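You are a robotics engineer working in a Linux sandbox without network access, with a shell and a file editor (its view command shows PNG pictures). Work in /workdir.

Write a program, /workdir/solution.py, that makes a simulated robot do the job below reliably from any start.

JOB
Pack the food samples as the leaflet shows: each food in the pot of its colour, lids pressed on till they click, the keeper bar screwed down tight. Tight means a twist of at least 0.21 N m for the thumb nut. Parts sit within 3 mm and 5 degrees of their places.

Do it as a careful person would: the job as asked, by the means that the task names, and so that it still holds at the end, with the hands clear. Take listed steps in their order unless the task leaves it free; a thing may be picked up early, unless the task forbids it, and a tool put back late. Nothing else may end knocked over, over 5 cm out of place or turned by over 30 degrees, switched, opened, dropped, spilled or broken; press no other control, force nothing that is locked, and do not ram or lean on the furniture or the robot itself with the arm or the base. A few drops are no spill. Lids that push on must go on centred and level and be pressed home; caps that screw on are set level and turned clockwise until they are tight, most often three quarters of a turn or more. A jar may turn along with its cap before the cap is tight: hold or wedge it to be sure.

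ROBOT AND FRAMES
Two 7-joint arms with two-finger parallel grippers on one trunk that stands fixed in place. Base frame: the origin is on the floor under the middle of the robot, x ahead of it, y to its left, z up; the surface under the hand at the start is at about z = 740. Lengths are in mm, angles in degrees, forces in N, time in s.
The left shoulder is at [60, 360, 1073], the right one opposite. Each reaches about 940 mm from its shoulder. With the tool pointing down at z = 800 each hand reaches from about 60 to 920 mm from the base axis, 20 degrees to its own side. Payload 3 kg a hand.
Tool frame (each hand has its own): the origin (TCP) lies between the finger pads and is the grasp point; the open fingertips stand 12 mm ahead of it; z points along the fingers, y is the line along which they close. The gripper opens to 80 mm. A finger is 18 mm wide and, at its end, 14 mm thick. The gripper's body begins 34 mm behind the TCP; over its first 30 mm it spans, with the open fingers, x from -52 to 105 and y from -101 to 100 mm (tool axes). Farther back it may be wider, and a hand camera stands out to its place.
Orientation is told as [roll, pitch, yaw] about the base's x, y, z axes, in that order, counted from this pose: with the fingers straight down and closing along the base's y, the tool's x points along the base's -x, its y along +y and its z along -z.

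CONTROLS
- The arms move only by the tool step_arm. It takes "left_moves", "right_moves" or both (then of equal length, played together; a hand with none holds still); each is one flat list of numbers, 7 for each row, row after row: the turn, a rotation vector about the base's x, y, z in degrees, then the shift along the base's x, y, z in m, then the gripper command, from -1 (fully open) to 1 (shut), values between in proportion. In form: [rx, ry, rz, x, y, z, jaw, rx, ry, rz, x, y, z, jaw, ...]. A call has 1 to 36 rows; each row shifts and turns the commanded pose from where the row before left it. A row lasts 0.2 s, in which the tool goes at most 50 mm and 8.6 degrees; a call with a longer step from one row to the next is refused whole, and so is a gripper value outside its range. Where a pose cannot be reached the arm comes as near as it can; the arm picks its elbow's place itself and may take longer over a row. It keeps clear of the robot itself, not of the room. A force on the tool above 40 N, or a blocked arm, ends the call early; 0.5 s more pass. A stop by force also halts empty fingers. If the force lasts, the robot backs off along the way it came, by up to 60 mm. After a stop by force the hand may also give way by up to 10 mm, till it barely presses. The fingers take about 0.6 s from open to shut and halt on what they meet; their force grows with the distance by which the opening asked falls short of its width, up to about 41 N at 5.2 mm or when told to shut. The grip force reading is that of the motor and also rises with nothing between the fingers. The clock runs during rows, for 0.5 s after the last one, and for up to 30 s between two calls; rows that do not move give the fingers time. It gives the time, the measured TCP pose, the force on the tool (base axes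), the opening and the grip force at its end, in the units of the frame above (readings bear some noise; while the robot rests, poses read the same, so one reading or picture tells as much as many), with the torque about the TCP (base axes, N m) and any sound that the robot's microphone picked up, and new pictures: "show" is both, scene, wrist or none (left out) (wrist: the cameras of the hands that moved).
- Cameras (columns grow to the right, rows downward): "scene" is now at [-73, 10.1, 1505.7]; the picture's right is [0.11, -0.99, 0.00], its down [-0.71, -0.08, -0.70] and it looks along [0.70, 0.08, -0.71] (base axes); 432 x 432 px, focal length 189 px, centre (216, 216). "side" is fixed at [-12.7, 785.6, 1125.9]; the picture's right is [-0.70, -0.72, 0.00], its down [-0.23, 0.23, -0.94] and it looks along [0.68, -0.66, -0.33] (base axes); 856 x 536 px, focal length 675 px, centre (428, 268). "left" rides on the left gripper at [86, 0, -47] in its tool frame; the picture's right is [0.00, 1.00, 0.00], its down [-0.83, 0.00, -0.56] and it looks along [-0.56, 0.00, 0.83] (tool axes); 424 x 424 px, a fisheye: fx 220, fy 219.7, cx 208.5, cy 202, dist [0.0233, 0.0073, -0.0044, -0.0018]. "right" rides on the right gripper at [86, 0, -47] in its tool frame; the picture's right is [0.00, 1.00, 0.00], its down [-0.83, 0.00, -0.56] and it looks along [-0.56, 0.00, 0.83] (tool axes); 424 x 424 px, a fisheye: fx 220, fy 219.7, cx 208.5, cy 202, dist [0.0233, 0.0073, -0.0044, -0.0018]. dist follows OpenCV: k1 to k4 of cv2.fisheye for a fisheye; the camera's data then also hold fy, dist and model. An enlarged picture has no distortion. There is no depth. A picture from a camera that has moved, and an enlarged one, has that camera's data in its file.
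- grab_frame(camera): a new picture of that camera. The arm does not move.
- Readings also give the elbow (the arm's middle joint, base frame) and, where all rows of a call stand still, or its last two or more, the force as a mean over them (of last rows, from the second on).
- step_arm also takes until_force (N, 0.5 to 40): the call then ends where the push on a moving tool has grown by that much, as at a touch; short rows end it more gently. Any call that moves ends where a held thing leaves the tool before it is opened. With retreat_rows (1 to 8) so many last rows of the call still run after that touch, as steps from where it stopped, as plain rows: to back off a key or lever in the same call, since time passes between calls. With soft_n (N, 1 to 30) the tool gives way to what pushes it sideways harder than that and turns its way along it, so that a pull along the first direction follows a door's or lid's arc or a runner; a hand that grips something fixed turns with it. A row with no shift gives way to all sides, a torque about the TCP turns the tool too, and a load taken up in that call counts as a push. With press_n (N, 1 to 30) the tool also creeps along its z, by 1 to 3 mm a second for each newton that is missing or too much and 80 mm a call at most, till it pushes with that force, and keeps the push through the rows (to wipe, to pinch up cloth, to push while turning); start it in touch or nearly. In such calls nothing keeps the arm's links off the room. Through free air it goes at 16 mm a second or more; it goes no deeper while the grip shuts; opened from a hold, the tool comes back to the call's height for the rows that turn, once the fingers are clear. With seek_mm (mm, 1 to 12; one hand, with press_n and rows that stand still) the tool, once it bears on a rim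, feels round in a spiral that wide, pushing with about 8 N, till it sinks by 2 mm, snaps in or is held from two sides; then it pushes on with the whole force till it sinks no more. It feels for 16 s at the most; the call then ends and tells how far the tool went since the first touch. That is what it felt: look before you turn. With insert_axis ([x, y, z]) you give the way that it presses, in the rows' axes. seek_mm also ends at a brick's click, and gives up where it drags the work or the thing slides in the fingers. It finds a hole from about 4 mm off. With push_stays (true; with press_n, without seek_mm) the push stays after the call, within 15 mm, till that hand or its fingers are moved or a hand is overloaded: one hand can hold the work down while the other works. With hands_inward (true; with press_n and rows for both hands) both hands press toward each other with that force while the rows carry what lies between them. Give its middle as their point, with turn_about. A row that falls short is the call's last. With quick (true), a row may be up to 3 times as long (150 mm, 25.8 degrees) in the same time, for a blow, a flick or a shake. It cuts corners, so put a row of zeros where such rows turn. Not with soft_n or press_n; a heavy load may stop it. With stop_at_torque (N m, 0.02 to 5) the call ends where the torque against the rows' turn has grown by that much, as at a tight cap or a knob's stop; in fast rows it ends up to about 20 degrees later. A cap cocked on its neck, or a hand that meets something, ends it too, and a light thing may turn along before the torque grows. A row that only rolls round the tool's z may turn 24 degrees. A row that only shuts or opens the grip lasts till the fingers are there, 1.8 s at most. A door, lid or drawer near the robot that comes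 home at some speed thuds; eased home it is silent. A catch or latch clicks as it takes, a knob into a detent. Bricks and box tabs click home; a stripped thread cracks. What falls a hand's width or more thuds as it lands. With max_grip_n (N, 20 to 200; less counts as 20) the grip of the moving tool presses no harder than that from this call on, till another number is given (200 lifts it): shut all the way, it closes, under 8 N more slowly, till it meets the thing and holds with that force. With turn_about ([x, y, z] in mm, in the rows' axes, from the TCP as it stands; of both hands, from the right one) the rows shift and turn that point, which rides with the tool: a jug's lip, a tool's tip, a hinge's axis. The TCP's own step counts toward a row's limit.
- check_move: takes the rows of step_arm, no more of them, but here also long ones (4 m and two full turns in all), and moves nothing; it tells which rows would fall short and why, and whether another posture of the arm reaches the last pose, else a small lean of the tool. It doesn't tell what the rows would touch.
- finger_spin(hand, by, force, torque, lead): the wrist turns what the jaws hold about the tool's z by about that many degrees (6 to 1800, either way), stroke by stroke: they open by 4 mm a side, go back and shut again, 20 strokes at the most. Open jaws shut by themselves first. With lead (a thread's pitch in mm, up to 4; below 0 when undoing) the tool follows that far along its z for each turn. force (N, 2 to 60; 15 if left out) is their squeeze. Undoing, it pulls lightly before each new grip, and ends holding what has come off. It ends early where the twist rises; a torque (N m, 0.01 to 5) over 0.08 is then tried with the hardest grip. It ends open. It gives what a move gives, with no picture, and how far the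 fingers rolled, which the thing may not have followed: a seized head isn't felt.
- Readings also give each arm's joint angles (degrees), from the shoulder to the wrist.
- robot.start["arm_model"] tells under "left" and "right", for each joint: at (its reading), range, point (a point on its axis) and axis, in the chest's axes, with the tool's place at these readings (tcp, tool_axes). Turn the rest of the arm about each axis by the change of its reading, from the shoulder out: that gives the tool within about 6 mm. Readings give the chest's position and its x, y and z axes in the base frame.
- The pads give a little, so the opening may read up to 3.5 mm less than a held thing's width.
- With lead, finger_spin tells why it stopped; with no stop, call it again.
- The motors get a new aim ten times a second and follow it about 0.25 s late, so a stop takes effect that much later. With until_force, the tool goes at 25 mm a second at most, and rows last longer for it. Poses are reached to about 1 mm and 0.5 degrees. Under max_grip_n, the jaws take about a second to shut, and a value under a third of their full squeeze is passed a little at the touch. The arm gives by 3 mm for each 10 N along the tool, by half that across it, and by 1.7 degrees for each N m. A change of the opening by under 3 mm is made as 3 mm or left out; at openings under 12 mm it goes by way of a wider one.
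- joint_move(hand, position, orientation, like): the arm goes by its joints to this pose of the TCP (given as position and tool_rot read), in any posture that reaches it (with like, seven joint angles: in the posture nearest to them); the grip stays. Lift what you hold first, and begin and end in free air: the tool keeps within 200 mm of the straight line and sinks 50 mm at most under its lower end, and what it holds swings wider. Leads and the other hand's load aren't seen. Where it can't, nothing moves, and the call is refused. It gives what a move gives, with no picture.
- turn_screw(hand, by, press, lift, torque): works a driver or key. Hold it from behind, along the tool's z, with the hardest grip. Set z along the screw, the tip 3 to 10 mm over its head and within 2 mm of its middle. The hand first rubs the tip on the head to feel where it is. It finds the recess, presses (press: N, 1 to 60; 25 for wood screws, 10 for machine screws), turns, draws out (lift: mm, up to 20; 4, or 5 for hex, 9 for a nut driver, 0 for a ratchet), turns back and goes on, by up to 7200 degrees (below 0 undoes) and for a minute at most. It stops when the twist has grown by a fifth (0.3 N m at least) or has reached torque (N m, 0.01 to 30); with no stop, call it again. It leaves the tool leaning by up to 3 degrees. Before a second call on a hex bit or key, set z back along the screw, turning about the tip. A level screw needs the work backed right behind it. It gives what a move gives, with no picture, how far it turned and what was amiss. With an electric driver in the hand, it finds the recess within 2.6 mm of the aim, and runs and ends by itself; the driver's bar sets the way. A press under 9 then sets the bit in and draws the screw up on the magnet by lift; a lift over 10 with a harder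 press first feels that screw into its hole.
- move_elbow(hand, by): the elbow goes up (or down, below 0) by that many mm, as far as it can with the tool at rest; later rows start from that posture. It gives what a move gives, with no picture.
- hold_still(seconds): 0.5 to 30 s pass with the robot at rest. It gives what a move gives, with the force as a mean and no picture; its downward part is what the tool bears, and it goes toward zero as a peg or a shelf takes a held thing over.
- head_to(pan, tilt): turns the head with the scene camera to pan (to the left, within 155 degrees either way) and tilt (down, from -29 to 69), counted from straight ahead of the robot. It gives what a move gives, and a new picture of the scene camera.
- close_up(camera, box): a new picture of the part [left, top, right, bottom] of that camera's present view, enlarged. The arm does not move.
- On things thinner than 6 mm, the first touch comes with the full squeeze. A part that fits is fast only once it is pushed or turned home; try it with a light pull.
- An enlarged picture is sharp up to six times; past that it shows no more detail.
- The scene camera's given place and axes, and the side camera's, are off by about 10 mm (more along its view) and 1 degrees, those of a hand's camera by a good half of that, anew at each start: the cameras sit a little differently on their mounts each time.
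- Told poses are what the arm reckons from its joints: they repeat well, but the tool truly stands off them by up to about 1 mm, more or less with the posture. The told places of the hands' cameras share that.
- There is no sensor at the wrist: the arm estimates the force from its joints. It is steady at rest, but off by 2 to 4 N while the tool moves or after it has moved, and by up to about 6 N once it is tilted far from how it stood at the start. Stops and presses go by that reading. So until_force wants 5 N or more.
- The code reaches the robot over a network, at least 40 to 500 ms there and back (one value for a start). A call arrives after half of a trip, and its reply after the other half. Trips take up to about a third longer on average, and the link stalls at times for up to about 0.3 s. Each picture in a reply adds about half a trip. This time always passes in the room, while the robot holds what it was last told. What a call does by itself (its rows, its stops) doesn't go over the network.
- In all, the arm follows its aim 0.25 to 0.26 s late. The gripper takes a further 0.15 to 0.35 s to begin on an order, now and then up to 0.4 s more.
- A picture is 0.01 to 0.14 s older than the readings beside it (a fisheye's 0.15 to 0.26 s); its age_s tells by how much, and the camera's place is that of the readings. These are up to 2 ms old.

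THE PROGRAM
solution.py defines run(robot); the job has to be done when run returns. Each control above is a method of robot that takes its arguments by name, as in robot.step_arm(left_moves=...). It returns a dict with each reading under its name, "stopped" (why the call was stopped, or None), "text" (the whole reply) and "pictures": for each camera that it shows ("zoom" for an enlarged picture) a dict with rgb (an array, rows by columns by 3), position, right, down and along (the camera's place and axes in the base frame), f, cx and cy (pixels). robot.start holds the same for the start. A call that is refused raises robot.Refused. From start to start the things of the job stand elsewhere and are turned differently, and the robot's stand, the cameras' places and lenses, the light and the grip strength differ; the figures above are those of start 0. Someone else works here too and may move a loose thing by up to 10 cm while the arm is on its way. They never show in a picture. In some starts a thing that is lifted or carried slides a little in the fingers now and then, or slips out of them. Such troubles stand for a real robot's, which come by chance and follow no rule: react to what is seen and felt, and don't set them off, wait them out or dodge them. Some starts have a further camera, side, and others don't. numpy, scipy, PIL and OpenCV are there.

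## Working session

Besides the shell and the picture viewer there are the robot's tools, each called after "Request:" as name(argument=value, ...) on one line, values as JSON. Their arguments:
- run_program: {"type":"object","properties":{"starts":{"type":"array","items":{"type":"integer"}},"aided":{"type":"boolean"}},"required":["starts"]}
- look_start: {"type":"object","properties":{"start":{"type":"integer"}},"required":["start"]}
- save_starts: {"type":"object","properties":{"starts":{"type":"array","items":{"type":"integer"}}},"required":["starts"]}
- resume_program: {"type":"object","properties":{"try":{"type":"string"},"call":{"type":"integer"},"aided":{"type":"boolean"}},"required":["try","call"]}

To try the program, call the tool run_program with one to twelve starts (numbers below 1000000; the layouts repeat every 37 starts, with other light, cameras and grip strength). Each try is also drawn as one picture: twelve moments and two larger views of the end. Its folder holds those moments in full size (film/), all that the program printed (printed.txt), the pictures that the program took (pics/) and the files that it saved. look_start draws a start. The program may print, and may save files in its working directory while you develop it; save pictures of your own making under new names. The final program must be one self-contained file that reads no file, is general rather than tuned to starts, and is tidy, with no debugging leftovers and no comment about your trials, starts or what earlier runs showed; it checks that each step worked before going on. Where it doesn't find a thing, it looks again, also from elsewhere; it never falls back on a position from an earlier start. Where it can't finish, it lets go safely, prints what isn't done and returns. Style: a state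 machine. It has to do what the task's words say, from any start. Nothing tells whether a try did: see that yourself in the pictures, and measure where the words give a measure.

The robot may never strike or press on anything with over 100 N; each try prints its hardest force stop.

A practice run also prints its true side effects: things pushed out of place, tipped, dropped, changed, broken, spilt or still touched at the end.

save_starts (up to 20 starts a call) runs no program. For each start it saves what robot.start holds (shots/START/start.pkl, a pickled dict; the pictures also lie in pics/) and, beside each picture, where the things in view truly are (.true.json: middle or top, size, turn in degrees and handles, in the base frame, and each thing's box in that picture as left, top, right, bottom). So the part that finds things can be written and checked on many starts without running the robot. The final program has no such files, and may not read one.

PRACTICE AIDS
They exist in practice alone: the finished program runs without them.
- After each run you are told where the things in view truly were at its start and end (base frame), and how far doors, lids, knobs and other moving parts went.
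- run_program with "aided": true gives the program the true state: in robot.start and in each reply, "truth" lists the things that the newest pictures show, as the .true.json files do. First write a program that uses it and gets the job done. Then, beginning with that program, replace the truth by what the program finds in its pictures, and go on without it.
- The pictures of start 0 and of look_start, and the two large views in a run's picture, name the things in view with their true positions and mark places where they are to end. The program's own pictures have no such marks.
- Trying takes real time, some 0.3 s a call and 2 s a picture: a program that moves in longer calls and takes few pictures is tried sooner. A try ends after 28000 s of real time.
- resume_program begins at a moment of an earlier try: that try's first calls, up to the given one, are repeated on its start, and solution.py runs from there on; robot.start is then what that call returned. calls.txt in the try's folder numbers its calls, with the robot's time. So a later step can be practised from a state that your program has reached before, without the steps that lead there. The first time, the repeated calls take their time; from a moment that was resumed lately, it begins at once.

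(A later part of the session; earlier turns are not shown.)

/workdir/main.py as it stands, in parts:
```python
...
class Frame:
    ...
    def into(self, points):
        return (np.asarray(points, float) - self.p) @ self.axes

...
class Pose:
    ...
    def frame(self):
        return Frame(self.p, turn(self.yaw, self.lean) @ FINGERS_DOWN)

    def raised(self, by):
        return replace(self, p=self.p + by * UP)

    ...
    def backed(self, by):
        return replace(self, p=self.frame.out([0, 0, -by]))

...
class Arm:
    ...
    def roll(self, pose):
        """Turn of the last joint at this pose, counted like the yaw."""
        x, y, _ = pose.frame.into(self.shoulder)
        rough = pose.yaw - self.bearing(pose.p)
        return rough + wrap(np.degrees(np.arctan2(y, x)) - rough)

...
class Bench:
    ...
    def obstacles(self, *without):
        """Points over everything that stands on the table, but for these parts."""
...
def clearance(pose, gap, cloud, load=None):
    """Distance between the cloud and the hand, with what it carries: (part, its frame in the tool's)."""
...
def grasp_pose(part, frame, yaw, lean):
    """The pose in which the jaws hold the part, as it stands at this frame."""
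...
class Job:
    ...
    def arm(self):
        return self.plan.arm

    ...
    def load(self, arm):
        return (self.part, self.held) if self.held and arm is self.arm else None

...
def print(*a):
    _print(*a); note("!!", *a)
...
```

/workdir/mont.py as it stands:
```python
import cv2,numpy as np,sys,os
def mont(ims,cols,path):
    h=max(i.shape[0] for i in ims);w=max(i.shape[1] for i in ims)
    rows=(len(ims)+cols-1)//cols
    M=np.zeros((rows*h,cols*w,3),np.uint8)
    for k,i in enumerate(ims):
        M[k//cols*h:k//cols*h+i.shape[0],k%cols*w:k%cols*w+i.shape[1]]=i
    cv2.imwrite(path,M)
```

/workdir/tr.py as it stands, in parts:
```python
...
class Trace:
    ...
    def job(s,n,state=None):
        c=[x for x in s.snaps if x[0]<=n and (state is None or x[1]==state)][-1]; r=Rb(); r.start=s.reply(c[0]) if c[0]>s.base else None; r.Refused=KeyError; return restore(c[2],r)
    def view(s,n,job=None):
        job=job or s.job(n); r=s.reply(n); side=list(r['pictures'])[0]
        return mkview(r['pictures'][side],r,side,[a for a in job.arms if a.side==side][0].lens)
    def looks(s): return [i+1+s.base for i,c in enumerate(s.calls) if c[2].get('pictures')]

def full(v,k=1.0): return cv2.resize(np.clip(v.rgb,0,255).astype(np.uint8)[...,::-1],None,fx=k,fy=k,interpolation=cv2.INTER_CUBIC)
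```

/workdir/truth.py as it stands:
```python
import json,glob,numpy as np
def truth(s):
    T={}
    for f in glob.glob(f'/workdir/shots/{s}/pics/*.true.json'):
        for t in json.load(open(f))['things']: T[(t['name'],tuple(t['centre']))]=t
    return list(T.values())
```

```bash
cd /workdir && cat src/c_view.py && sed -n 1,110p src/d_shapes.py
```

```text
# ---------------------------------------------------------------- pictures

TABLE_COLOUR = np.array([164.0, 155.0, 140.0], np.float32)
FISHEYE_RADIUS = 228
TINTS = {       # ranges of hue, saturation and value, with the table balanced to TABLE_COLOUR
    "red": ((-25, 11), (0.3, 1), (35, 999)), "inside red": ((-15, 10), (0.4, 1), (25, 130)),
    "orange": ((11, 31), (0.45, 1), (130, 999)), "inside orange": ((12, 29), (0.6, 1), (58, 150)),
    "brown": ((5, 35), (0.27, 1), (12, 145)), "inside brown": ((5, 35), (0.3, 1), (8, 58)),
    "yellow": ((35, 66), (0.3, 1), (90, 999)), "inside yellow": ((32, 52), (0.5, 1), (40, 150)),
    "green": ((70, 165), (0.22, 1), (40, 999)), "inside green": ((95, 160), (0.3, 1), (20, 110)),
    "white": ((-40, 320), (0, 0.095), (160, 999)), "inside white": ((-40, 320), (0, 0.11), (50, 128)),
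    "rim red": ((-15, 10), (0.4, 1), (50, 999)), "rim orange": ((12, 30), (0.58, 1), (80, 999)),
    "rim brown": ((5, 35), (0.25, 0.56), (35, 125)), "rim yellow": ((35, 56), (0.5, 1), (80, 999)),
    "rim green": ((95, 160), (0.3, 1), (40, 999)), "rim white": ((-40, 320), (0, 0.085), (100, 999)),
    "blue": ((200, 235), (0.38, 1), (70, 999)), "brass": ((28, 62), (0.3, 1), (50, 999)),
    "rice": ((-30, 200), (0, 0.115), (140, 999)), "slate": ((190, 260), (0.08, 0.5), (25, 135)),
    "table": ((21, 53), (0.09, 0.22), (80, 999))}


def tinted(rgb, colour):
    hsv = cv2.cvtColor(np.ascontiguousarray(rgb, np.float32).reshape(-1, 1, 3), cv2.COLOR_RGB2HSV)[:, 0]
    hsv[:, 0] = (hsv[:, 0] + 40) % 360 - 40
    low, high = np.array(TINTS[colour]).T
    return ((hsv >= low) & (hsv <= high)).all(1).reshape(rgb.shape[:-1])


@dataclass
class Lens:
    """What has been learnt about a camera: mounting error and colour cast."""
    error: np.ndarray = field(default_factory=lambda: np.zeros(7))   # shift, turn, focal %
    gain: np.ndarray = None


class View:
    """A picture of a hand camera, with the means to measure in it."""

    def __init__(self, picture, lens, tool, gap):
        self.lens, self.tool, self.gap = lens, tool, gap
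        self.raw = picture["rgb"].astype(np.float32)
        left, _, right = np.linalg.svd(np.stack([picture[k] for k in ("right", "down", "along")], 1))
        self.told = Frame(np.array(picture["position"], float), left @ right)
        self.focal = np.array([picture["f"], picture.get("fy", picture["f"])])
        self.centre = np.array([picture["cx"], picture["cy"]]) - 0.5
        self.bend = np.array(picture["dist"], float)
        self.refresh()

    def mount(self, error):
        self.eye = self.told @ Frame(error[:3], Rotation.from_rotvec(error[3:6], degrees=True).as_matrix())
        self.scale = self.focal * (1 + error[6] / 100)

    def refresh(self):
        """Take up the lens's present data and mask what the hand itself hides."""
        self.mount(self.lens.error)
        self.clear = np.zeros(self.raw.shape[:2], np.uint8)
        cv2.circle(self.clear, tuple(int(c) for c in self.centre), FISHEYE_RADIUS, 1, -1)
        self.clear[:3] = self.clear[:, :3] = self.clear[:, -3:] = 0
        for low, high in finger_boxes(self.gap):
            self.hide(self.tool.out(lattice(*zip(low, high))))
        body = self.project(self.tool.out(lattice([21], np.linspace(-130, 130, 27), [-33])))
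        height, width = self.clear.shape
        cv2.fillPoly(self.clear, [np.vstack([body, [width, height], [0, height]]).astype(np.int32)], 0)
        self.rgb = self.raw if self.lens.gain is None else self.raw * self.lens.gain
        self.smooth, self.tensors = cv2.GaussianBlur(self.rgb, (0, 0), 0.7), {}
        rgb, seen = self.colours(lattice(np.arange(500, 900, 10), self.eye.p[1] + spread(250, 10), [TABLE]))
        table = rgb[seen & tinted(rgb, "table"), 0]
        if self.lens.gain is not None and len(table) > 100:
            exposure = float(np.clip(np.median(table) / TABLE_COLOUR[0], 0.7, 1.4))
            self.rgb, self.smooth = self.rgb / exposure, self.smooth / exposure

    def paint(self, mask, cloud, value):
        """Fill in the outline of a convex body, with a narrow margin."""
        hull = cv2.convexHull(self.project(cloud).round().astype(np.int32))
        cv2.fillConvexPoly(mask, hull, value)
        cv2.polylines(mask, [hull], True, value, 3)

    def hide(self, cloud):
        self.paint(self.clear, cloud, 0)

    def project(self, points):
        q = self.eye.into(points)
        r = np.maximum(np.hypot(q[..., 0], q[..., 1]), 1e-9)
        angle = np.minimum(np.arctan2(r, q[..., 2]), 1.45)
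        square, k = angle * angle, self.bend
        bent = angle * (1 + square * (k[0] + square * (k[1] + square * (k[2] + square * k[3]))))
        return q[..., :2] * (bent / r)[..., None] * self.scale + self.centre

    @staticmethod
    def read(image, pixels, mode=cv2.INTER_LINEAR):
        grid = pixels.astype(np.float32).reshape(len(pixels), -1, 2)
        return cv2.remap(image, grid, None, mode).reshape(pixels.shape[:-1] + image.shape[2:])

    def sees(self, pixels):
        return self.read(self.clear, pixels, cv2.INTER_NEAREST) > 0

    def shows(self, cloud):
        """Whether this body is near and in plain sight."""
        return self.sees(self.project(cloud)).all() and np.linalg.norm(cloud.mean(0) - self.eye.p) < 450

    def colours(self, points):
        """Colours at these points, and whether each is in sight."""
        pixels = self.project(points)
        return self.read(self.smooth, pixels), self.sees(pixels)

    def directions(self, points, tangents):
        """Pixels of edge points, with the directions along and across the edge."""
        pixels = self.project(points)
        along = unit(self.project(points + 0.3 * tangents) - pixels)
        return pixels, along, along[:, ::-1] * [1, -1]

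    def edge_score(self, points, tangents, shifts, blur):
        """For each shift: how well the picture's edges back these points, and how many are seen."""
        if blur not in self.tensors:
            gy, gx = np.gradient(cv2.GaussianBlur(self.rgb, (0, 0), blur) * blur, axis=(0, 1))
            self.tensors[blur] = np.dstack([(gx * gx).sum(2), (gx * gy).sum(2), (gy * gy).sum(2)])
        _, _, across = self.directions(points, tangents)
        pixels = self.project(points + shifts[:, None])
        tensor, seen = self.read(self.tensors[blur], pixels), self.sees(pixels)
        power = (tensor * np.stack([across[:, 0] ** 2, 2 * across.prod(1), across[:, 1] ** 2], 1)).sum(2)
        rest = tensor[..., 0] + tensor[..., 2] - power
        edge = np.maximum(np.sqrt(np.maximum(power, 0)) - 1.5 * np.sqrt(np.maximum(rest, 0)), 0)
        return (edge / (edge + 7.0) * seen).sum(1), seen.sum(1)

    def edges(self, points, tangents, reach):
        """The nearest clear edge across each point: its pixel, normal and contrast (0: unseen)."""
        pixels, along, across = self.directions(points, tangents)
        offsets = spread(reach + 1.25, 0.25)
        line = pixels[:, None] + across[:, None] * offsets[:, None]
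        profile = sum(self.read(self.smooth, line + along[:, None] * side) for side in (-1, 0, 1)) / 3
        contrast = np.linalg.norm(profile[:, 6:] - profile[:, :-6], axis=2)
        offsets, rows = offsets[3:-3], np.arange(len(points))
        inner = contrast[:, 2:-2]
        peak = (inner >= contrast[:, 1:-3]) & (inner >= contrast[:, 3:-1])
        weight = peak * np.sqrt(inner) * np.exp(-(offsets[2:-2] / reach) ** 2)
        best = weight.argmax(1) + 2
        a, b, c = (contrast[rows, best + k] for k in (-2, 0, 2))
        fine = np.clip(0.25 * (a - c) / np.minimum(a - 2 * b + c, -1e-6), -0.5, 0.5)
        found = pixels + across * (offsets[best] + fine)[:, None]
        return found, across, np.where(self.sees(pixels), np.maximum(b * peak.any(1), 1e-3), 0.0)


# ---------------------------------------------------------------- the parts

NO_EDGES = np.zeros((0, 6))
CARRIER_TOP, WELL_FLOOR, POT_FLOOR, POT_RIM = 24.0, 7.0, 11.0, 52.0      # above the table
LID_SEAT, BAR_SEAT, PIN_TOP, STUD_TOP = 43.0, 56.0, 71.0, 84.0
TRAY_FLOOR, BAR_RESTS = 4.0, 12.0
CARRIER_SIZE = (250.0, 188.0)
WELLS = {"orange": (82, 46), "brown": (0, 46), "white": (-82, 46),
         "red": (82, -46), "green": (0, -46), "yellow": (-82, -46)}


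def lathe(*profile):
    return np.vstack([ring(radius, z, 48) for radius, z in profile])


def lump(length, width, height, power):
    """A rounded box: power 2 is an ellipsoid, higher powers have sharper corners."""
    around, up = np.radians(lattice(np.arange(0, 360, 7.5), np.arange(-82.5, 83, 15))).T
    rays = np.stack([np.cos(up) * np.cos(around), np.cos(up) * np.sin(around), np.sin(up)], 1)
    points = rays / np.linalg.norm(rays, power, axis=1, keepdims=True)
    return (points + UP) * [length / 2, width / 2, height / 2]


def slab(length, width, height):
    return lattice(np.linspace(-length / 2, length / 2, 23), [-width / 2, 0, width / 2], [0, height])


@dataclass(frozen=True, eq=False)
class Shape:
    """The look of a part; its origin lies under its middle."""
    hull: np.ndarray            # points whose convex hull is its silhouette
    marks: np.ndarray           # edges on its top face
    skin: np.ndarray            # points at which its colour shows
    period: float = 0.0         # turn after which it looks the same; 0 if it is round
    pitch: float = 0.0          # how far its top is tipped toward x

    @property
    def size(self):
        return np.ptp(self.hull, axis=0)

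    @property
    def middle(self):
        return (self.hull.min(0) + self.hull.max(0)) / 2

    @property
    def axis(self):
        return turn(0, self.pitch)[:, 2]

    def edges(self, eye, count=56):
        """Its edges as seen from eye, all in its own frame."""
        if not len(self.hull):
            return self.marks
        rays = self.hull - eye
        ahead = unit(np.clip(0, rays.min(0), rays.max(0)))
        shadow = rays @ np.linalg.svd([ahead])[2][1:].T / np.maximum(rays @ ahead, 1.0)[:, None]
        loop = self.hull[cv2.convexHull(shadow.astype(np.float32), returnPoints=False).ravel()]
        legs = np.roll(loop, -1, 0) - loop
        lengths = np.linalg.norm(np.cross(legs, unit(loop - eye)), axis=1)
        run = (np.arange(count) + 0.5) / count * lengths.sum()
        leg = np.searchsorted(np.cumsum(lengths), run)
        share = 1 - (np.cumsum(lengths)[leg] - run) / lengths[leg]
        silhouette = np.hstack([loop[leg] + share[:, None] * legs[leg], unit(legs[leg])])
        return np.vstack([silhouette, self.marks[unit(eye - self.marks[:, :3]) @ self.axis > 0.2]])


@lru_cache(maxsize=None)
def tipped(shape, pitch):
    """The shape of a round part that has fallen: at pitch 90 it lies on its side, at 180 on its head."""
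    if not pitch:
        return shape
    axes = turn(0, pitch)
    hull = (shape.hull - shape.middle) @ axes.T
    hull = hull - hull[:, 2].min() * UP
    top = Frame(hull[:, 2].max() / 2 * UP - axes @ shape.middle, axes)
    marks = np.hstack([top.out(shape.marks[:, :3]), shape.marks[:, 3:] @ axes.T])
    skin = ring(0.3 * shape.size[1], 0.9 * hull[:, 2].max(), 16)
    return Shape(hull, marks, skin, 360 * (pitch < 180), pitch)


def carrier_marks():
    z = CARRIER_TOP
    marks = [line_edge((x, -90, z), (x, 90, z), 20) for x in (-125, 125)]
    for x, y in WELLS.values():
        side = np.sign(y)
        marks += [ring_edge(25.8, z, 28, (x, y)),
                  line_edge((x - 32, side * 75.5, z), (x + 32, side * 75.5, z), 12)]
        marks += [line_edge((end, side * 78, z), (end, side * 91, z), 4) for end in (x - 33.2, x + 33.2)]
    return np.vstack(marks)


def food_shape(hull, period=0.0):
    return Shape(hull, NO_EDGES, ring(0.28 * np.ptp(hull[:, 1]), 0.85 * hull[:, 2].max(), 16), period)


CARRIER = Shape(np.zeros((0, 3)), carrier_marks(), np.zeros((0, 3)), 360)
POT = Shape(lathe((24.9, 1), (24.9, 43.2)), ring_edge(21.5, 45, 40), np.vstack([ring(7, 45, 6), ring(15, 45, 14)]))
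LID = Shape(lathe((28.6, 0.8), (28.6, 12.2)), ring_edge(21, 12.2, 40), ring(24.8, 13, 24))
NUT = Shape(lathe((15, 4), (15, 15.5)), ring_edge(4, 16, 14), ring(9.5, 16, 16))
BAR = Shape(slab(220, 54, 10), np.vstack([ring_edge(4.75, 10, 14, (x, 0)) for x in (-41, 0, 41)]),
            lattice(np.arange(-90, 91, 30), [-15, 15], [10]), 180)
FOODS = {"orange": ("carrot", food_shape(lathe((13, 2), (13.3, 20.7)))),
         "brown": ("chicken", food_shape(lump(29.5, 24.8, 23.5, 2.75), 180)),
         "white": ("rice", food_shape(lump(30, 30, 24.7, 2.45))),
         "red": ("watermelon", food_shape(lump(23.3, 23.3, 22.5, 13), 90)),
         "green": ("chayote", food_shape(lump(23.4, 23.4, 21.5, 12), 90)),
         "yellow": ("corn", food_shape(lathe((15.2, 2.5), (15.2, 19))))}


# ---------------------------------------------------------------- measuring
```

```bash
cd /workdir && grep -n "lost \|!!\|SEARCH" runs/034_start45/log.txt | tail -40; cat runs/034_start45/printed.txt | tail; python3 - <<'E'
from tr import *
T=Trace('034_start45')
for n,st,_ in T.snaps:
    if st=='CHOOSE':
        j=T.job(n,st); print(n,j.todo[0],[ (None if l.frame is None else tuple(l.frame.p[:2].round().astype(int))) for l in j.bench.lids if not l.seated])
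E
ls shots | head -50
```

```text
207:   [252] !! carry: the watermelon has slipped out
210:[256] SEARCH  t=493
211:   [262] lost watermelon 0:[ 653. -357.  744.] y-54 1.32 0:[ 576. -119.  747.] y-4 0.35 0:[571. -75. 764.] y-4 0.33 0:[ 578. -100.  747.] y-1 0.30
379:   [444] !! approach: no arm can bring the lid to its place
409:[473] SEARCH  t=859
410:   [479] lost lid
413:   [486] lost lid
416:   [493] lost lid
417:   [499] lost lid 0:[931. 361. 740.] y-0 0.37
420:   [507] lost lid
421:   [513] lost lid
422:   [520] lost lid 0:[930. 360. 740.] y-0 1.25
424:   [520] !! approach: no arm can bring the lid to its place
427:[520] SEARCH  t=966
430:   [527] lost lid 0:[930. 358. 740.] y-0 1.40
432:   [527] !! approach: no arm can bring the lid to its place
435:[527] SEARCH  t=983
436:   [533] lost lid 0:[930. 359. 740.] y-0 1.40
438:   [533] !! approach: no arm can bring the lid to its place
441:[533] SEARCH  t=998
442:   [539] lost lid 0:[930. 359. 740.] y-0 1.40
444:   [539] !! approach: no arm can bring the lid to its place
447:[539] SEARCH  t=1014
448:   [545] lost lid 0:[930. 359. 740.] y-0 1.40
450:   [545] !! approach: no arm can bring the lid to its place
453:[545] SEARCH  t=1029
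454:   [551] lost lid 0:[930. 359. 740.] y-0 1.40
456:   [551] !! approach: no arm can bring the lid to its place
459:[551] SEARCH  t=1044
460:   [557] lost lid 0:[930. 359. 740.] y-0 1.40
462:   [557] !! approach: no arm can bring the lid to its place
465:[557] SEARCH  t=1060
466:   [563] lost lid 0:[930. 359. 740.] y-0 1.40
468:   [563] !! approach: no arm can bring the lid to its place
471:[563] SEARCH  t=1075
472:   [569] lost lid 0:[930. 359. 740.] y-0 1.40
474:   [569] !! approach: no arm can bring the lid to its place
476:   [569] !! not done: yellow lid, bar, nut
approach: no arm can bring the lid to its place
approach: no arm can bring the lid to its place
approach: no arm can bring the lid to its place
approach: no arm can bring the lid to its place
approach: no arm can bring the lid to its place
approach: no arm can bring the lid to its place
approach: no arm can bring the lid to its place
approach: no arm can bring the lid to its place
approach: no arm can bring the lid to its place
not done: yellow lid, bar, nut
37 Step(kind='pot', colour='orange') [(np.int64(618), np.int64(186)), (np.int64(535), np.int64(308)), (np.int64(557), np.int64(458)), (np.int64(650), np.int64(411)), (np.int64(812), np.int64(100)), (np.int64(931), np.int64(359))]
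61 Step(kind='pot', colour='brown') [(np.int64(618), np.int64(186)), (np.int64(535), np.int64(308)), (np.int64(557), np.int64(458)), (np.int64(650), np.int64(411)), (np.int64(813), np.int64(99)), (np.int64(931), np.int64(361))]
84 Step(kind='pot', colour='white') [(np.int64(618), np.int64(186)), (np.int64(533), np.int64(309)), (np.int64(557), np.int64(458)), (np.int64(650), np.int64(414)), (np.int64(813), np.int64(99)), (np.int64(931), np.int64(361))]
106 Step(kind='pot', colour='red') [(np.int64(618), np.int64(186)), (np.int64(533), np.int64(309)), (np.int64(557), np.int64(458)), (np.int64(650), np.int64(411)), (np.int64(813), np.int64(99)), (np.int64(931), np.int64(359))]
130 Step(kind='pot', colour='green') [(np.int64(618), np.int64(186)), (np.int64(533), np.int64(309)), (np.int64(557), np.int64(458)), (np.int64(650), np.int64(411)), (np.int64(813), np.int64(99)), (np.int64(931), np.int64(359))]
154 Step(kind='pot', colour='yellow') [(np.int64(618), np.int64(186)), (np.int64(533), np.int64(309)), (np.int64(557), np.int64(458)), (np.int64(650), np.int64(411)), (np.int64(813), np.int64(100)), (np.int64(930), np.int64(360))]
179 Step(kind='food', colour='orange') [(np.int64(618), np.int64(186)), (np.int64(533), np.int64(309)), (np.int64(557), np.int64(458)), (np.int64(650), np.int64(411)), (np.int64(813), np.int64(100)), (np.int64(930), np.int64(360))]
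201 Step(kind='food', colour='brown') [(np.int64(618), np.int64(186)), (np.int64(533), np.int64(309)), (np.int64(557), np.int64(458)), (np.int64(650), np.int64(411)), (np.int64(813), np.int64(100)), (np.int64(930), np.int64(360))]
221 Step(kind='food', colour='white') [(np.int64(618), np.int64(186)), (np.int64(533), np.int64(309)), (np.int64(557), np.int64(458)), (np.int64(650), np.int64(411)), (np.int64(813), np.int64(100)), (np.int64(930), np.int64(360))]
240 Step(kind='food', colour='red') [(np.int64(618), np.int64(186)), (np.int64(533), np.int64(309)), (np.int64(557), np.int64(458)), (np.int64(650), np.int64(411)), (np.int64(813), np.int64(100)), (np.int64(930), np.int64(360))]
256 Step(kind='food', colour='red') [(np.int64(618), np.int64(186)), (np.int64(533), np.int64(309)), (np.int64(557), np.int64(458)), (np.int64(650), np.int64(411)), (np.int64(813), np.int64(100)), (np.int64(930), np.int64(360))]
289 Step(kind='food', colour='green') [(np.int64(618), np.int64(186)), (np.int64(533), np.int64(309)), (np.int64(557), np.int64(458)), (np.int64(650), np.int64(411)), (np.int64(813), np.int64(100)), (np.int64(930), np.int64(360))]
308 Step(kind='food', colour='yellow') [(np.int64(618), np.int64(186)), (np.int64(533), np.int64(309)), (np.int64(557), np.int64(458)), (np.int64(650), np.int64(411)), (np.int64(813), np.int64(100)), (np.int64(930), np.int64(360))]
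327 Step(kind='lid', colour='orange') [(np.int64(618), np.int64(186)), (np.int64(533), np.int64(309)), (np.int64(557), np.int64(458)), (np.int64(650), np.int64(411)), (np.int64(813), np.int64(100)), (np.int64(930), np.int64(360))]
357 Step(kind='lid', colour='brown') [(np.int64(618), np.int64(186)), (np.int64(533), np.int64(309)), (np.int64(557), np.int64(458)), (np.int64(650), np.int64(411)), (np.int64(930), np.int64(360))]
386 Step(kind='lid', colour='white') [(np.int64(533), np.int64(309)), (np.int64(557), np.int64(458)), (np.int64(650), np.int64(411)), (np.int64(930), np.int64(360))]
414 Step(kind='lid', colour='red') [(np.int64(557), np.int64(460)), (np.int64(650), np.int64(411)), (np.int64(930), np.int64(360))]
444 Step(kind='lid', colour='green') [(np.int64(557), np.int64(458)), None]
444 Step(kind='lid', colour='green') [(np.int64(557), np.int64(458)), None]
473 Step(kind='lid', colour='yellow') [None]
520 Step(kind='lid', colour='yellow') [None]
527 Step(kind='lid', colour='yellow') [None]
533 Step(kind='lid', colour='yellow') [None]
539 Step(kind='lid', colour='yellow') [None]
545 Step(kind='lid', colour='yellow') [None]
551 Step(kind='lid', colour='yellow') [None]
557 Step(kind='lid', colour='yellow') [None]
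563 Step(kind='lid', colour='yellow') [None]
0
1
10
11
12
13
14
15
16
17
18
19
2
20
21
22
23
24
25
26
27
28
29
3
30
31
32
33
34
35
36
4
5
6
7
8
9
```

```bash
cd /workdir && cat t11.py && python3 - <<'E'
import json,glob
for L in range(37):
    things={}
    for f in glob.glob(f'shots/{L}/**/*.true.json',recursive=True):
        d=json.load(open(f))
        for t in (d if isinstance(d,list) else d.get('things',d)):
            if isinstance(t,dict): things[t['name']]=t
    if L==8:
        for k,v in things.items(): print(k,{a:b for a,b in v.items() if a in('middle','top','turn')})
E
cat off.py | head -40
```

```text
from off import *
NM={'carrot round':'orange','chicken bite':'brown','rice ball':'white','watermelon cube':'red','chayote cube':'green','small corn round':'yellow'}
class R: pass
for s in (map(int,sys.argv[1:]) if sys.argv[1:] else range(37)):
    r=R(); r.start=pickle.load(open(f'shots/{s}/start.pkl','rb')); arms=[Arm(r,'left'),Arm(r,'right')]
    B=Bench(); T=truth(s); k=0; t0=time.time()
    for t in T:
        n=t['name']; F=Frame.at(*t['centre'][:2],t['foot_top_z'][0],t['yaw'])
        if n=='sample carrier': B.carrier=F
        elif 'sample pot' in n: B.pots[n.split()[0]].frame=F
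        elif n in NM: B.foods[NM[n]].frame=F
        elif 'bar' in n: B.bar.frame=F
        elif 'lid' in n and k<6: B.lids[k].frame=F; k+=1
    B.tray=Frame.at(*np.mean([f.frame.p for f in B.foods.values()],0)[:2],740,B.foods['orange'].frame.yaw)
    B.stood=[p.frame.p for p in B.parts if p.frame]
    B.stand=B.bar.frame; P=Planner(B,arms); out=[]; l0=B.lids[0].frame
    steps=[(B.pots[c],(*WELLS[c],7),[]) for c in WELLS]+[(B.foods[c],(*WELLS[c],45),[B.pots[c]]) for c in WELLS]+[(B.lids[i],(*WELLS[c],43),[B.pots[c]]) for i,c in enumerate(WELLS)]+[(B.bar,(0,0,56),B.lids),(B.nut,(0,0,66),[B.bar])]
    for part,at,ben in steps:
        if part.kind!="bar" and os.environ.get("BAR"): part.frame=B.carrier@Frame.at(*at).moved([0,0,-34*(part.kind=="food")]); part.seated=True; continue
        if part.frame is None: part.frame=Frame.at(*l0.p)
        seat=B.carrier@Frame.at(*at); txt=''
        for i in range(3):
            pl=P.plan(part,seat,ben)
            if pl is None: txt+='NONE'; break
            txt+=pl.arm.side[0]+(str(pl.pick.lean) if pl.pick.lean else '')
            txt+="(%d)"%wrap(pl.pick.yaw-part.frame.yaw,180) if part.kind=="bar" else ""
            if pl.stop is None: break
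            txt+=str(pl.stop.p[:2])+"%d"%pl.stop.yaw
            part.frame=pl.stop; txt+='>'
        part.frame=seat if part.kind!='food' else seat.moved([0,0,-34]); part.seated=True; out.append(txt)
    print(s,' '.join(out[:6]),'|',' '.join(out[6:12]),'|',' '.join(out[12:18]),'|',*out[18:],'%.0fs'%(time.time()-t0))
sample carrier {}
white sample pot {}
rice ball {}
brown sample pot {}
chicken bite {}
orange sample pot {}
carrot round {}
yellow sample pot {}
small corn round {}
green sample pot {}
chayote cube {}
red sample pot {}
watermelon cube {}
keeper bar {}
pot lid {}
import pickle,glob,sys,time,importlib,os
import numpy as np, cv2
from truth import truth
from mont import mont
np.set_printoptions(suppress=True,linewidth=200,precision=2)
src=''.join(open(f).read() for f in sorted(glob.glob('/workdir/src/*.py')))
open('/workdir/main.py','w').write(src+open('/workdir/dev_wrap.py').read())
from main import *
STARTS=[1,5,8,12,20,24,25,34]
def mkview(pic,r,side,lens):
    ax=Rotation.from_euler('xyz',r[side+'_tool_rot'],degrees=True).as_matrix()@FINGERS_DOWN
    return View(pic,lens,Frame(np.array(r[side+'_position'],float),ax),r[side+'_finger_gap'])
def data(s,cal=False):
    D=pickle.load(open(glob.glob(f'runs/01[12]_start{s}/data.pkl')[0],'rb')); L={'left':Lens(),'right':Lens()}
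    if cal: L=pickle.load(open(f'cal{s}.pkl','rb'))
    return [(t,h,mkview(p,r,h,L[h])) for t,h,p,r in D],L,{t['name']:t for t in truth(s)}
def show(v,shape,frame,size=200,text=''):
    _,P,_=edges_of(v,shape,frame); uv=v.project(P); m=uv.mean(0); h=max(np.ptp(uv,axis=0).max()*.7,16); s=size/(2*h)
    im=cv2.warpAffine(np.clip(v.rgb,0,255).astype(np.uint8)[...,::-1],np.array([[s,0,size/2-s*m[0]],[0,s,size/2-s*m[1]]]),(size,size),flags=cv2.INTER_CUBIC)
    for p,ok in zip((uv-m)*s+size/2,v.sees(uv)): cv2.circle(im,tuple(int(round(x*8)) for x in p),7,(255,0,255) if ok else (255,255,0),-1,shift=3)
    cv2.putText(im,text,(2,12),0,.42,(255,255,255),1); return im
```

View /workdir/runs/034_start45/film.png

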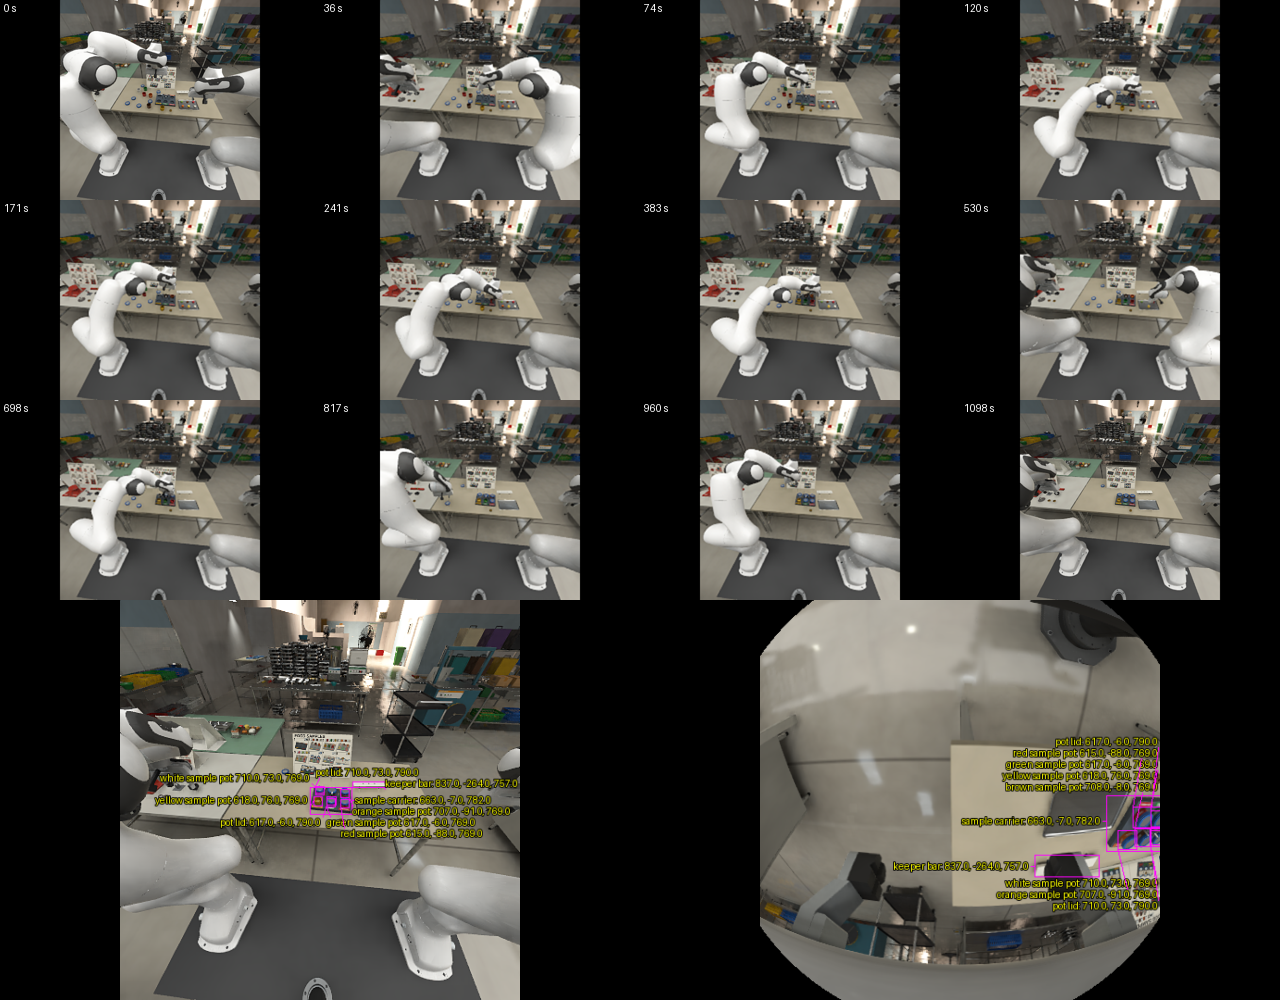

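```bash
cd /workdir && python3 - <<'E'
from tr import *
T=Trace('034_start45')
L=[n for n in T.looks() if 520<n<=527]; print(L)
cv2.imwrite('v.png',np.hstack([full(T.view(n)) for n in L[:3]]))
for t in truth(8): print(t['name'],t['centre'],t['foot_top_z'])
j=T.job(520); print([a.shoulder for a in j.arms], j.bench.leaflet.p, j.bench.leaflet.yaw)
E
cat truth.py
```

```text
[523, 525, 527]
sample carrier [663.0, -7.0, 782.0] [740.0, 824.0]
white sample pot [798.0, 380.0, 762.0] [740.0, 785.0]
rice ball [582.0, -359.0, 756.0] [744.0, 769.0]
brown sample pot [532.0, 185.0, 762.0] [740.0, 785.0]
chicken bite [647.0, -282.0, 755.0] [744.0, 767.0]
orange sample pot [711.0, 197.0, 762.0] [740.0, 785.0]
carrot round [573.0, -215.0, 755.0] [744.0, 766.0]
yellow sample pot [512.0, 26.0, 762.0] [740.0, 785.0]
small corn round [578.0, -287.0, 754.0] [744.0, 765.0]
green sample pot [840.0, 294.0, 762.0] [740.0, 785.0]
chayote cube [643.0, -210.0, 755.0] [744.0, 766.0]
red sample pot [724.0, 285.0, 762.0] [740.0, 785.0]
watermelon cube [652.0, -354.0, 755.0] [744.0, 767.0]
keeper bar [837.0, -264.0, 757.0] [752.0, 762.0]
pot lid [534.0, 309.0, 747.0] [740.0, 753.0]
pot lid [557.0, 459.0, 747.0] [740.0, 753.0]
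[array([  60.03, -359.91, 1072.9 ]), array([  60.17,  360.09, 1072.9 ])] [900.  76. 740.] 4.0
import json,glob,numpy as np
def truth(s):
    T={}
    for f in glob.glob(f'/workdir/shots/{s}/pics/*.true.json'):
        for t in json.load(open(f))['things']: T[(t['name'],tuple(t['centre']))]=t
    return list(T.values())
```

View /workdir/v.png

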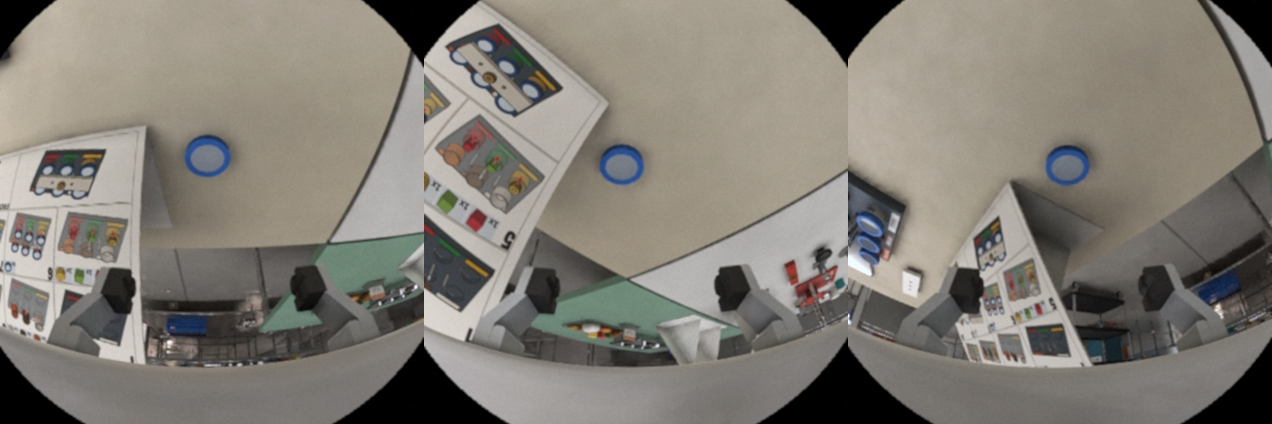

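```bash
cd /workdir && python3 - <<'E'
from tr import *
T=Trace('034_start45')
j=T.job(527,'APPROACH'); p=j.part; print(p.frame.p); arm=j.arms[1]; cloud=j.bench.obstacles(p)
def dist(pose):
    x,y,z=pose.frame.into(arm.shoulder); return np.hypot(np.hypot(x,y)-88,z+207)
for lean in (24,30,36,42,48,54):
    for yaw in (-45,-30,-15,0,15,30):
        pose=grasp_pose(p,p.frame,yaw,lean); gap=71
        print(lean,yaw,'reach %.0f %.0f %.0f'%(dist(pose),dist(pose.backed(100)),dist(pose.raised(60))),'clear',np.array([clearance(q,gap,cloud) for q in (pose,pose.backed(15),pose.backed(40),pose.backed(100),pose.raised(60))]).round(0))
E
```

```text
[929.68 358.43 740.  ]
24 -45 reach 855 881 850 clear [0. 0. 0. 0. 0.]
24 -30 reach 869 900 865 clear [0. 0. 0. 0. 0.]
24 -15 reach 878 913 874 clear [0. 0. 0. 0. 0.]
24 0 reach 881 917 877 clear [0. 0. 0. 0. 0.]
24 15 reach 878 913 874 clear [10.  9.  7.  1.  0.]
24 30 reach 869 900 864 clear [11. 14. 19. 19.  0.]
30 -45 reach 873 906 868 clear [0. 0. 0. 0. 0.]
30 -30 reach 890 930 886 clear [0. 0. 0. 0. 0.]
30 -15 reach 901 945 897 clear [0. 0. 0. 0. 0.]
30 0 reach 905 950 901 clear [1. 0. 0. 0. 0.]
30 15 reach 901 945 897 clear [11. 12. 15. 20.  0.]
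30 30 reach 890 930 886 clear [17. 21. 26. 38.  7.]
36 -45 reach 891 931 886 clear [0. 0. 0. 0. 0.]
36 -30 reach 912 960 907 clear [0. 0. 0. 0. 0.]
36 -15 reach 925 977 920 clear [0. 0. 0. 0. 0.]
36 0 reach 929 983 925 clear [4. 4. 4. 5. 0.]
36 15 reach 925 977 920 clear [13. 17. 20. 28.  0.]
36 30 reach 911 959 907 clear [18. 25. 37. 50. 14.]
42 -45 reach 909 956 903 clear [0. 0. 0. 0. 0.]
42 -30 reach 933 988 928 clear [0. 0. 0. 0. 0.]
42 -15 reach 948 1008 943 clear [ 0.  0.  3. 12.  0.]
42 0 reach 953 1015 948 clear [10. 12. 17. 27.  0.]
42 15 reach 948 1008 943 clear [10. 18. 33. 47.  6.]
42 30 reach 932 988 927 clear [10. 21. 40. 50. 21.]
48 -45 reach 927 980 920 clear [0. 0. 0. 0. 0.]
48 -30 reach 953 1015 948 clear [0. 0. 0. 0. 0.]
48 -15 reach 970 1037 965 clear [ 3.  7. 15. 14.  0.]
48 0 reach 976 1045 971 clear [ 3. 13. 26. 37.  0.]
48 15 reach 970 1037 965 clear [ 3. 13. 30. 50. 13.]
48 30 reach 953 1015 947 clear [ 3. 13. 30. 50. 27.]
54 -45 reach 944 1003 937 clear [-4.  0.  0.  0.  0.]
54 -30 reach 973 1041 967 clear [-4.  0.  0.  0.  0.]
54 -15 reach 992 1066 986 clear [-4.  4. 18. 18.  0.]
54 0 reach 999 1074 993 clear [-4.  4. 19. 39.  4.]
54 15 reach 992 1065 986 clear [-4.  4. 19. 50. 17.]
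54 30 reach 973 1041 966 clear [-4.  4. 19. 50. 27.]
```

```bash
cd /workdir && python3 - <<'E'
from tr import *
T=Trace('034_start45')
j=T.job(527,'APPROACH'); p=j.part; print(p.frame.p); arm=j.arms[1]; cloud=j.bench.obstacles(p); print(arm.roll_range, j.arms[0].roll_range)
def dist(pose):
    x,y,z=pose.frame.into(arm.shoulder); return np.hypot(np.hypot(x,y)-88,z+207)
for lean,yaws in [(l,(-15,0,15)) for l in (-12,-18,-24,-30)]+[(l,(-195,-180,-165,-150,-135)) for l in (18,24,30,36,42)]:
    for yaw in yaws:
        pose=grasp_pose(p,p.frame,yaw,lean); gap=71
        print(lean,yaw,'roll %.0f reach %.0f %.0f %.0f'%(arm.roll(pose),dist(pose),dist(pose.backed(100)),dist(pose.raised(60))),'clear',np.array([clearance(q,gap,cloud) for q in (pose,pose.backed(15),pose.backed(40),pose.backed(100),pose.raised(60))]).round(0))
E
```

```text
[929.68 358.43 740.  ]
[-195.  105.] [-105.  195.]
-12 -15 roll -16 reach 752 721 744 clear [ 0.  0. 10. 32.  9.]
-12 0 roll 0 reach 751 719 742 clear [ 0.  0.  0. 20.  3.]
-12 15 roll 17 reach 752 721 744 clear [ 0.  0.  0. 13.  0.]
-18 -15 roll -18 reach 736 694 727 clear [ 0.  3. 13. 40. 10.]
-18 0 roll 0 reach 734 691 725 clear [ 0.  0.  5. 27.  5.]
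-18 15 roll 18 reach 736 694 727 clear [ 0.  0.  0. 16.  0.]
-24 -15 roll -19 reach 723 669 712 clear [ 0.  6. 17. 47. 12.]
-24 0 roll 0 reach 721 665 709 clear [ 0.  0.  7. 34.  6.]
-24 15 roll 20 reach 723 669 712 clear [ 0.  0.  0. 20.  0.]
-30 -15 roll -22 reach 712 648 699 clear [-2.  8. 20. 50. 14.]
-30 0 roll 0 reach 709 643 697 clear [-2.  0.  9. 40.  7.]
-30 15 roll 22 reach 712 648 699 clear [-2.  0.  1. 25.  0.]
18 -195 roll -198 reach 736 694 727 clear [ 0.  3. 13. 27. 10.]
18 -180 roll -180 reach 734 691 725 clear [ 0.  0.  5. 27.  5.]
18 -165 roll -162 reach 736 694 727 clear [ 0.  0.  0. 16.  0.]
18 -150 roll -145 reach 742 704 733 clear [0. 0. 0. 8. 0.]
18 -135 roll -128 reach 751 719 742 clear [0. 0. 0. 0. 0.]
24 -195 roll -199 reach 723 669 712 clear [ 0.  6. 17. 40. 12.]
24 -180 roll -180 reach 721 665 709 clear [ 0.  0.  7. 34.  6.]
24 -165 roll -160 reach 723 669 712 clear [ 0.  0.  0. 20.  0.]
24 -150 roll -142 reach 729 682 719 clear [0. 0. 0. 8. 0.]
24 -135 roll -125 reach 740 702 731 clear [0. 0. 0. 0. 0.]
30 -195 roll -202 reach 712 648 699 clear [ 3.  8. 20. 50. 14.]
30 -180 roll -180 reach 709 643 697 clear [ 0.  0.  9. 40.  7.]
30 -165 roll -158 reach 712 648 699 clear [ 0.  0.  1. 25.  0.]
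30 -150 roll -138 reach 719 663 707 clear [ 0.  0.  0. 12.  0.]
30 -135 roll -121 reach 732 687 721 clear [0. 0. 0. 1. 0.]
36 -195 roll -204 reach 704 630 689 clear [ 6. 10. 21. 50. 15.]
36 -180 roll -180 reach 701 625 687 clear [ 0.  1. 10. 45.  8.]
36 -165 roll -155 reach 704 630 689 clear [ 0.  0.  1. 31.  0.]
36 -150 roll -134 reach 711 647 698 clear [ 0.  0.  0. 16.  0.]
36 -135 roll -117 reach 725 674 713 clear [0. 0. 0. 4. 0.]
42 -195 roll -209 reach 698 617 682 clear [ 8. 14. 22. 50. 15.]
42 -180 roll -180 reach 697 612 680 clear [ 0.  1. 14. 49.  8.]
42 -165 roll -151 reach 698 617 682 clear [ 0.  0.  1. 34.  1.]
42 -150 roll -128 reach 705 634 690 clear [ 0.  0.  0. 21.  0.]
42 -135 roll -111 reach 720 664 707 clear [0. 0. 0. 4. 0.]
```

```bash
cd /workdir && for r in 55 50; do echo == $r; grep -n "lost \|!!" runs/034_start$r/log.txt | cut -c1-230; done; python3 - <<'E'
from tr import *
for r,L in (('034_start55',18),('034_start50',13)):
    T=Trace(r); n=[n for n,st,_ in T.snaps if st=='CHOOSE'][0]; j=T.job(n,'CHOOSE')
    print(r,n,'tray',j.bench.tray and (j.bench.tray.p,j.bench.tray.yaw),{f.name:(None if f.frame is None else f.frame.p.round()) for f in j.bench.foods.values()})
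    print([ (t['name'],t['centre']) for t in truth(L) if 'rice' in t['name']])
    prev=None
    for n,st,_ in T.snaps:
        if st in('CHOOSE','GRASP'):
            f=T.job(n,st).bench.foods['white']; k=None if f.frame is None else tuple(f.frame.p.round())
            if k!=prev: print('  ',n,st,k); prev=k
E
```

```text
== 55
180:   [215] !! approach: no arm can bring the rice to its place
184:   [215] lost rice
185:   [221] lost rice 90:[ 681. -452.  740.] y89 0.47 0:[1145. -486.  740.] y-0 0.40
186:   [227] lost rice 0:[ 875. -173.  740.] y-0 0.30
187:   [234] lost rice 90:[982. 435. 740.] y-74 0.41 90:[952. 416. 740.] y-54 0.27
190:   [242] lost rice 90:[ 428. -182.  744.] y15 1.19 0:[ 427. -180.  744.] y-0 1.00 0:[427. -19. 744.] y-0 0.29 90:[ 615. -476.  740.] y98 0.27 0:[ 495. -218.  744.] y-0 0.26
193:   [251] lost rice 90:[ 428. -182.  744.] y15 1.54 0:[ 428. -183.  744.] y-0 1.37 0:[518. -24. 744.] y-0 0.39 90:[491. -22. 744.] y80 0.29 0:[427. -19. 744.] y-0 0.29
273:   [331] !! approach: the left arm finds no free way
278:   [331] !! approach: the left arm finds no free way
283:   [331] !! approach: the left arm finds no free way
476:   [535] !! approach: the right arm finds no free way
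== 50
174:   [212] !! approach: no arm can bring the rice to its place
178:   [212] lost rice
179:   [218] lost rice
180:   [226] lost rice 0:[ 629. -138.  740.] y-0 0.33 90:[1056. -187.  740.] y80 0.33 90:[ 836. -229.  740.] y50 0.30 90:[ 629. -135.  740.] y-88 0.30 90:[1085. -179.  740.] y79 0.26
181:   [233] lost rice 90:[858. 392. 740.] y34 0.33 90:[653. 167. 747.] y12 0.26 0:[839. 376. 740.] y-0 0.25
182:   [240] lost rice 0:[ 368. -296.  744.] y-0 1.34 90:[ 367. -297.  744.] y11 1.23
200:   [260] !! carry: the rice has slipped out
204:   [270] lost rice 90:[937. 325. 740.] y-44 0.40 90:[865. 306. 740.] y-78 0.35 90:[ 628. -131.  740.] y-86 0.34
207:   [277] lost rice
208:   [283] lost rice 90:[1047.  355.  740.] y-103 0.54 0:[1053.  357.  740.] y-0 0.43 90:[846. 391. 740.] y-59 0.34
209:   [283] lost rice 90:[1047.  355.  740.] y-103 0.54 0:[1053.  357.  740.] y-0 0.43 90:[846. 391. 740.] y-59 0.34
211:   [283] !! approach: no arm can bring the rice to its place
215:   [283] lost rice
216:   [289] lost rice
217:   [295] lost rice 90:[1038.  354.  740.] y-72 0.48 90:[841. 377. 740.] y-22 0.31
218:   [302] lost rice 0:[ 970. -356.  740.] y-0 0.38 90:[1054. -188.  740.] y82 0.33 0:[ 962. -333.  740.] y-0 0.32 90:[ 835. -229.  740.] y58 0.28
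221:   [310] lost rice
222:   [316] lost rice
223:   [322] lost rice 0:[ 368. -294.  744.] y-0 1.15 90:[ 369. -292.  744.] y25 0.84 90:[295. -50. 740.] y10 0.27 0:[292. -51. 740.] y-0 0.27 90:[ 352. -338.  740.] y36 0.26
254:   [354] !! carry: the watermelon has slipped out
258:   [364] lost watermelon 0:[ 438. -297.  744.] y30 0.91 0:[483. -48. 747.] y0 0.33 0:[477.  -5. 764.] y-1 0.30
034_start55 37 tray (array([ 470., -114.,  740.]), 84.0) {'carrot': array([438., -38., 744.]), 'chicken': array([ 505., -116.,  744.]), 'rice': array([1007., -201.,  740.]), 'watermelon': array([ 498., -188.,  744.]), 'chayote': array([511., -43., 744.]), 'corn': array([ 434., -111.,  744.])}
[('rice ball', [428.0, -182.0, 756.0])]
   37 CHOOSE (np.float64(1007.0), np.float64(-201.0), np.float64(740.0))
   215 CHOOSE None
   254 GRASP (np.float64(427.0), np.float64(-182.0), np.float64(744.0))
   271 CHOOSE (np.float64(588.0), np.float64(269.0), np.float64(751.0))
   290 CHOOSE (np.float64(589.0), np.float64(269.0), np.float64(751.0))
   311 CHOOSE (np.float64(589.0), np.float64(268.0), np.float64(751.0))
   361 CHOOSE (np.float64(589.0), np.float64(269.0), np.float64(751.0))
   448 CHOOSE (np.float64(590.0), np.float64(270.0), np.float64(751.0))
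   479 CHOOSE (np.float64(589.0), np.float64(270.0), np.float64(751.0))
   507 CHOOSE (np.float64(590.0), np.float64(269.0), np.float64(751.0))
   534 CHOOSE (np.float64(589.0), np.float64(270.0), np.float64(751.0))
   651 CHOOSE (np.float64(587.0), np.float64(268.0), np.float64(751.0))
034_start50 37 tray (array([ 402., -226.,  740.]), 90.0) {'carrot': array([ 365., -153.,  744.]), 'chicken': array([ 436., -223.,  744.]), 'rice': array([1006., -196.,  740.]), 'watermelon': array([ 438., -295.,  744.]), 'chayote': array([ 435., -151.,  744.]), 'corn': array([ 367., -225.,  744.])}
[('rice ball', [368.0, -297.0, 756.0])]
   37 CHOOSE (np.float64(1006.0), np.float64(-196.0), np.float64(740.0))
   212 CHOOSE None
   243 GRASP (np.float64(368.0), np.float64(-298.0), np.float64(744.0))
   264 CHOOSE None
   324 GRASP (np.float64(369.0), np.float64(-295.0), np.float64(744.0))
   341 CHOOSE (np.float64(611.0), np.float64(149.0), np.float64(751.0))
   388 CHOOSE (np.float64(612.0), np.float64(150.0), np.float64(751.0))
   408 CHOOSE (np.float64(611.0), np.float64(149.0), np.float64(751.0))
   483 CHOOSE (np.float64(611.0), np.float64(150.0), np.float64(751.0))
   510 CHOOSE (np.float64(610.0), np.float64(149.0), np.float64(751.0))
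   540 CHOOSE (np.float64(611.0), np.float64(150.0), np.float64(751.0))
   570 CHOOSE (np.float64(612.0), np.float64(149.0), np.float64(751.0))
   617 CHOOSE (np.float64(611.0), np.float64(149.0), np.float64(751.0))
   740 CHOOSE (np.float64(617.0), np.float64(148.0), np.float64(751.0))
```

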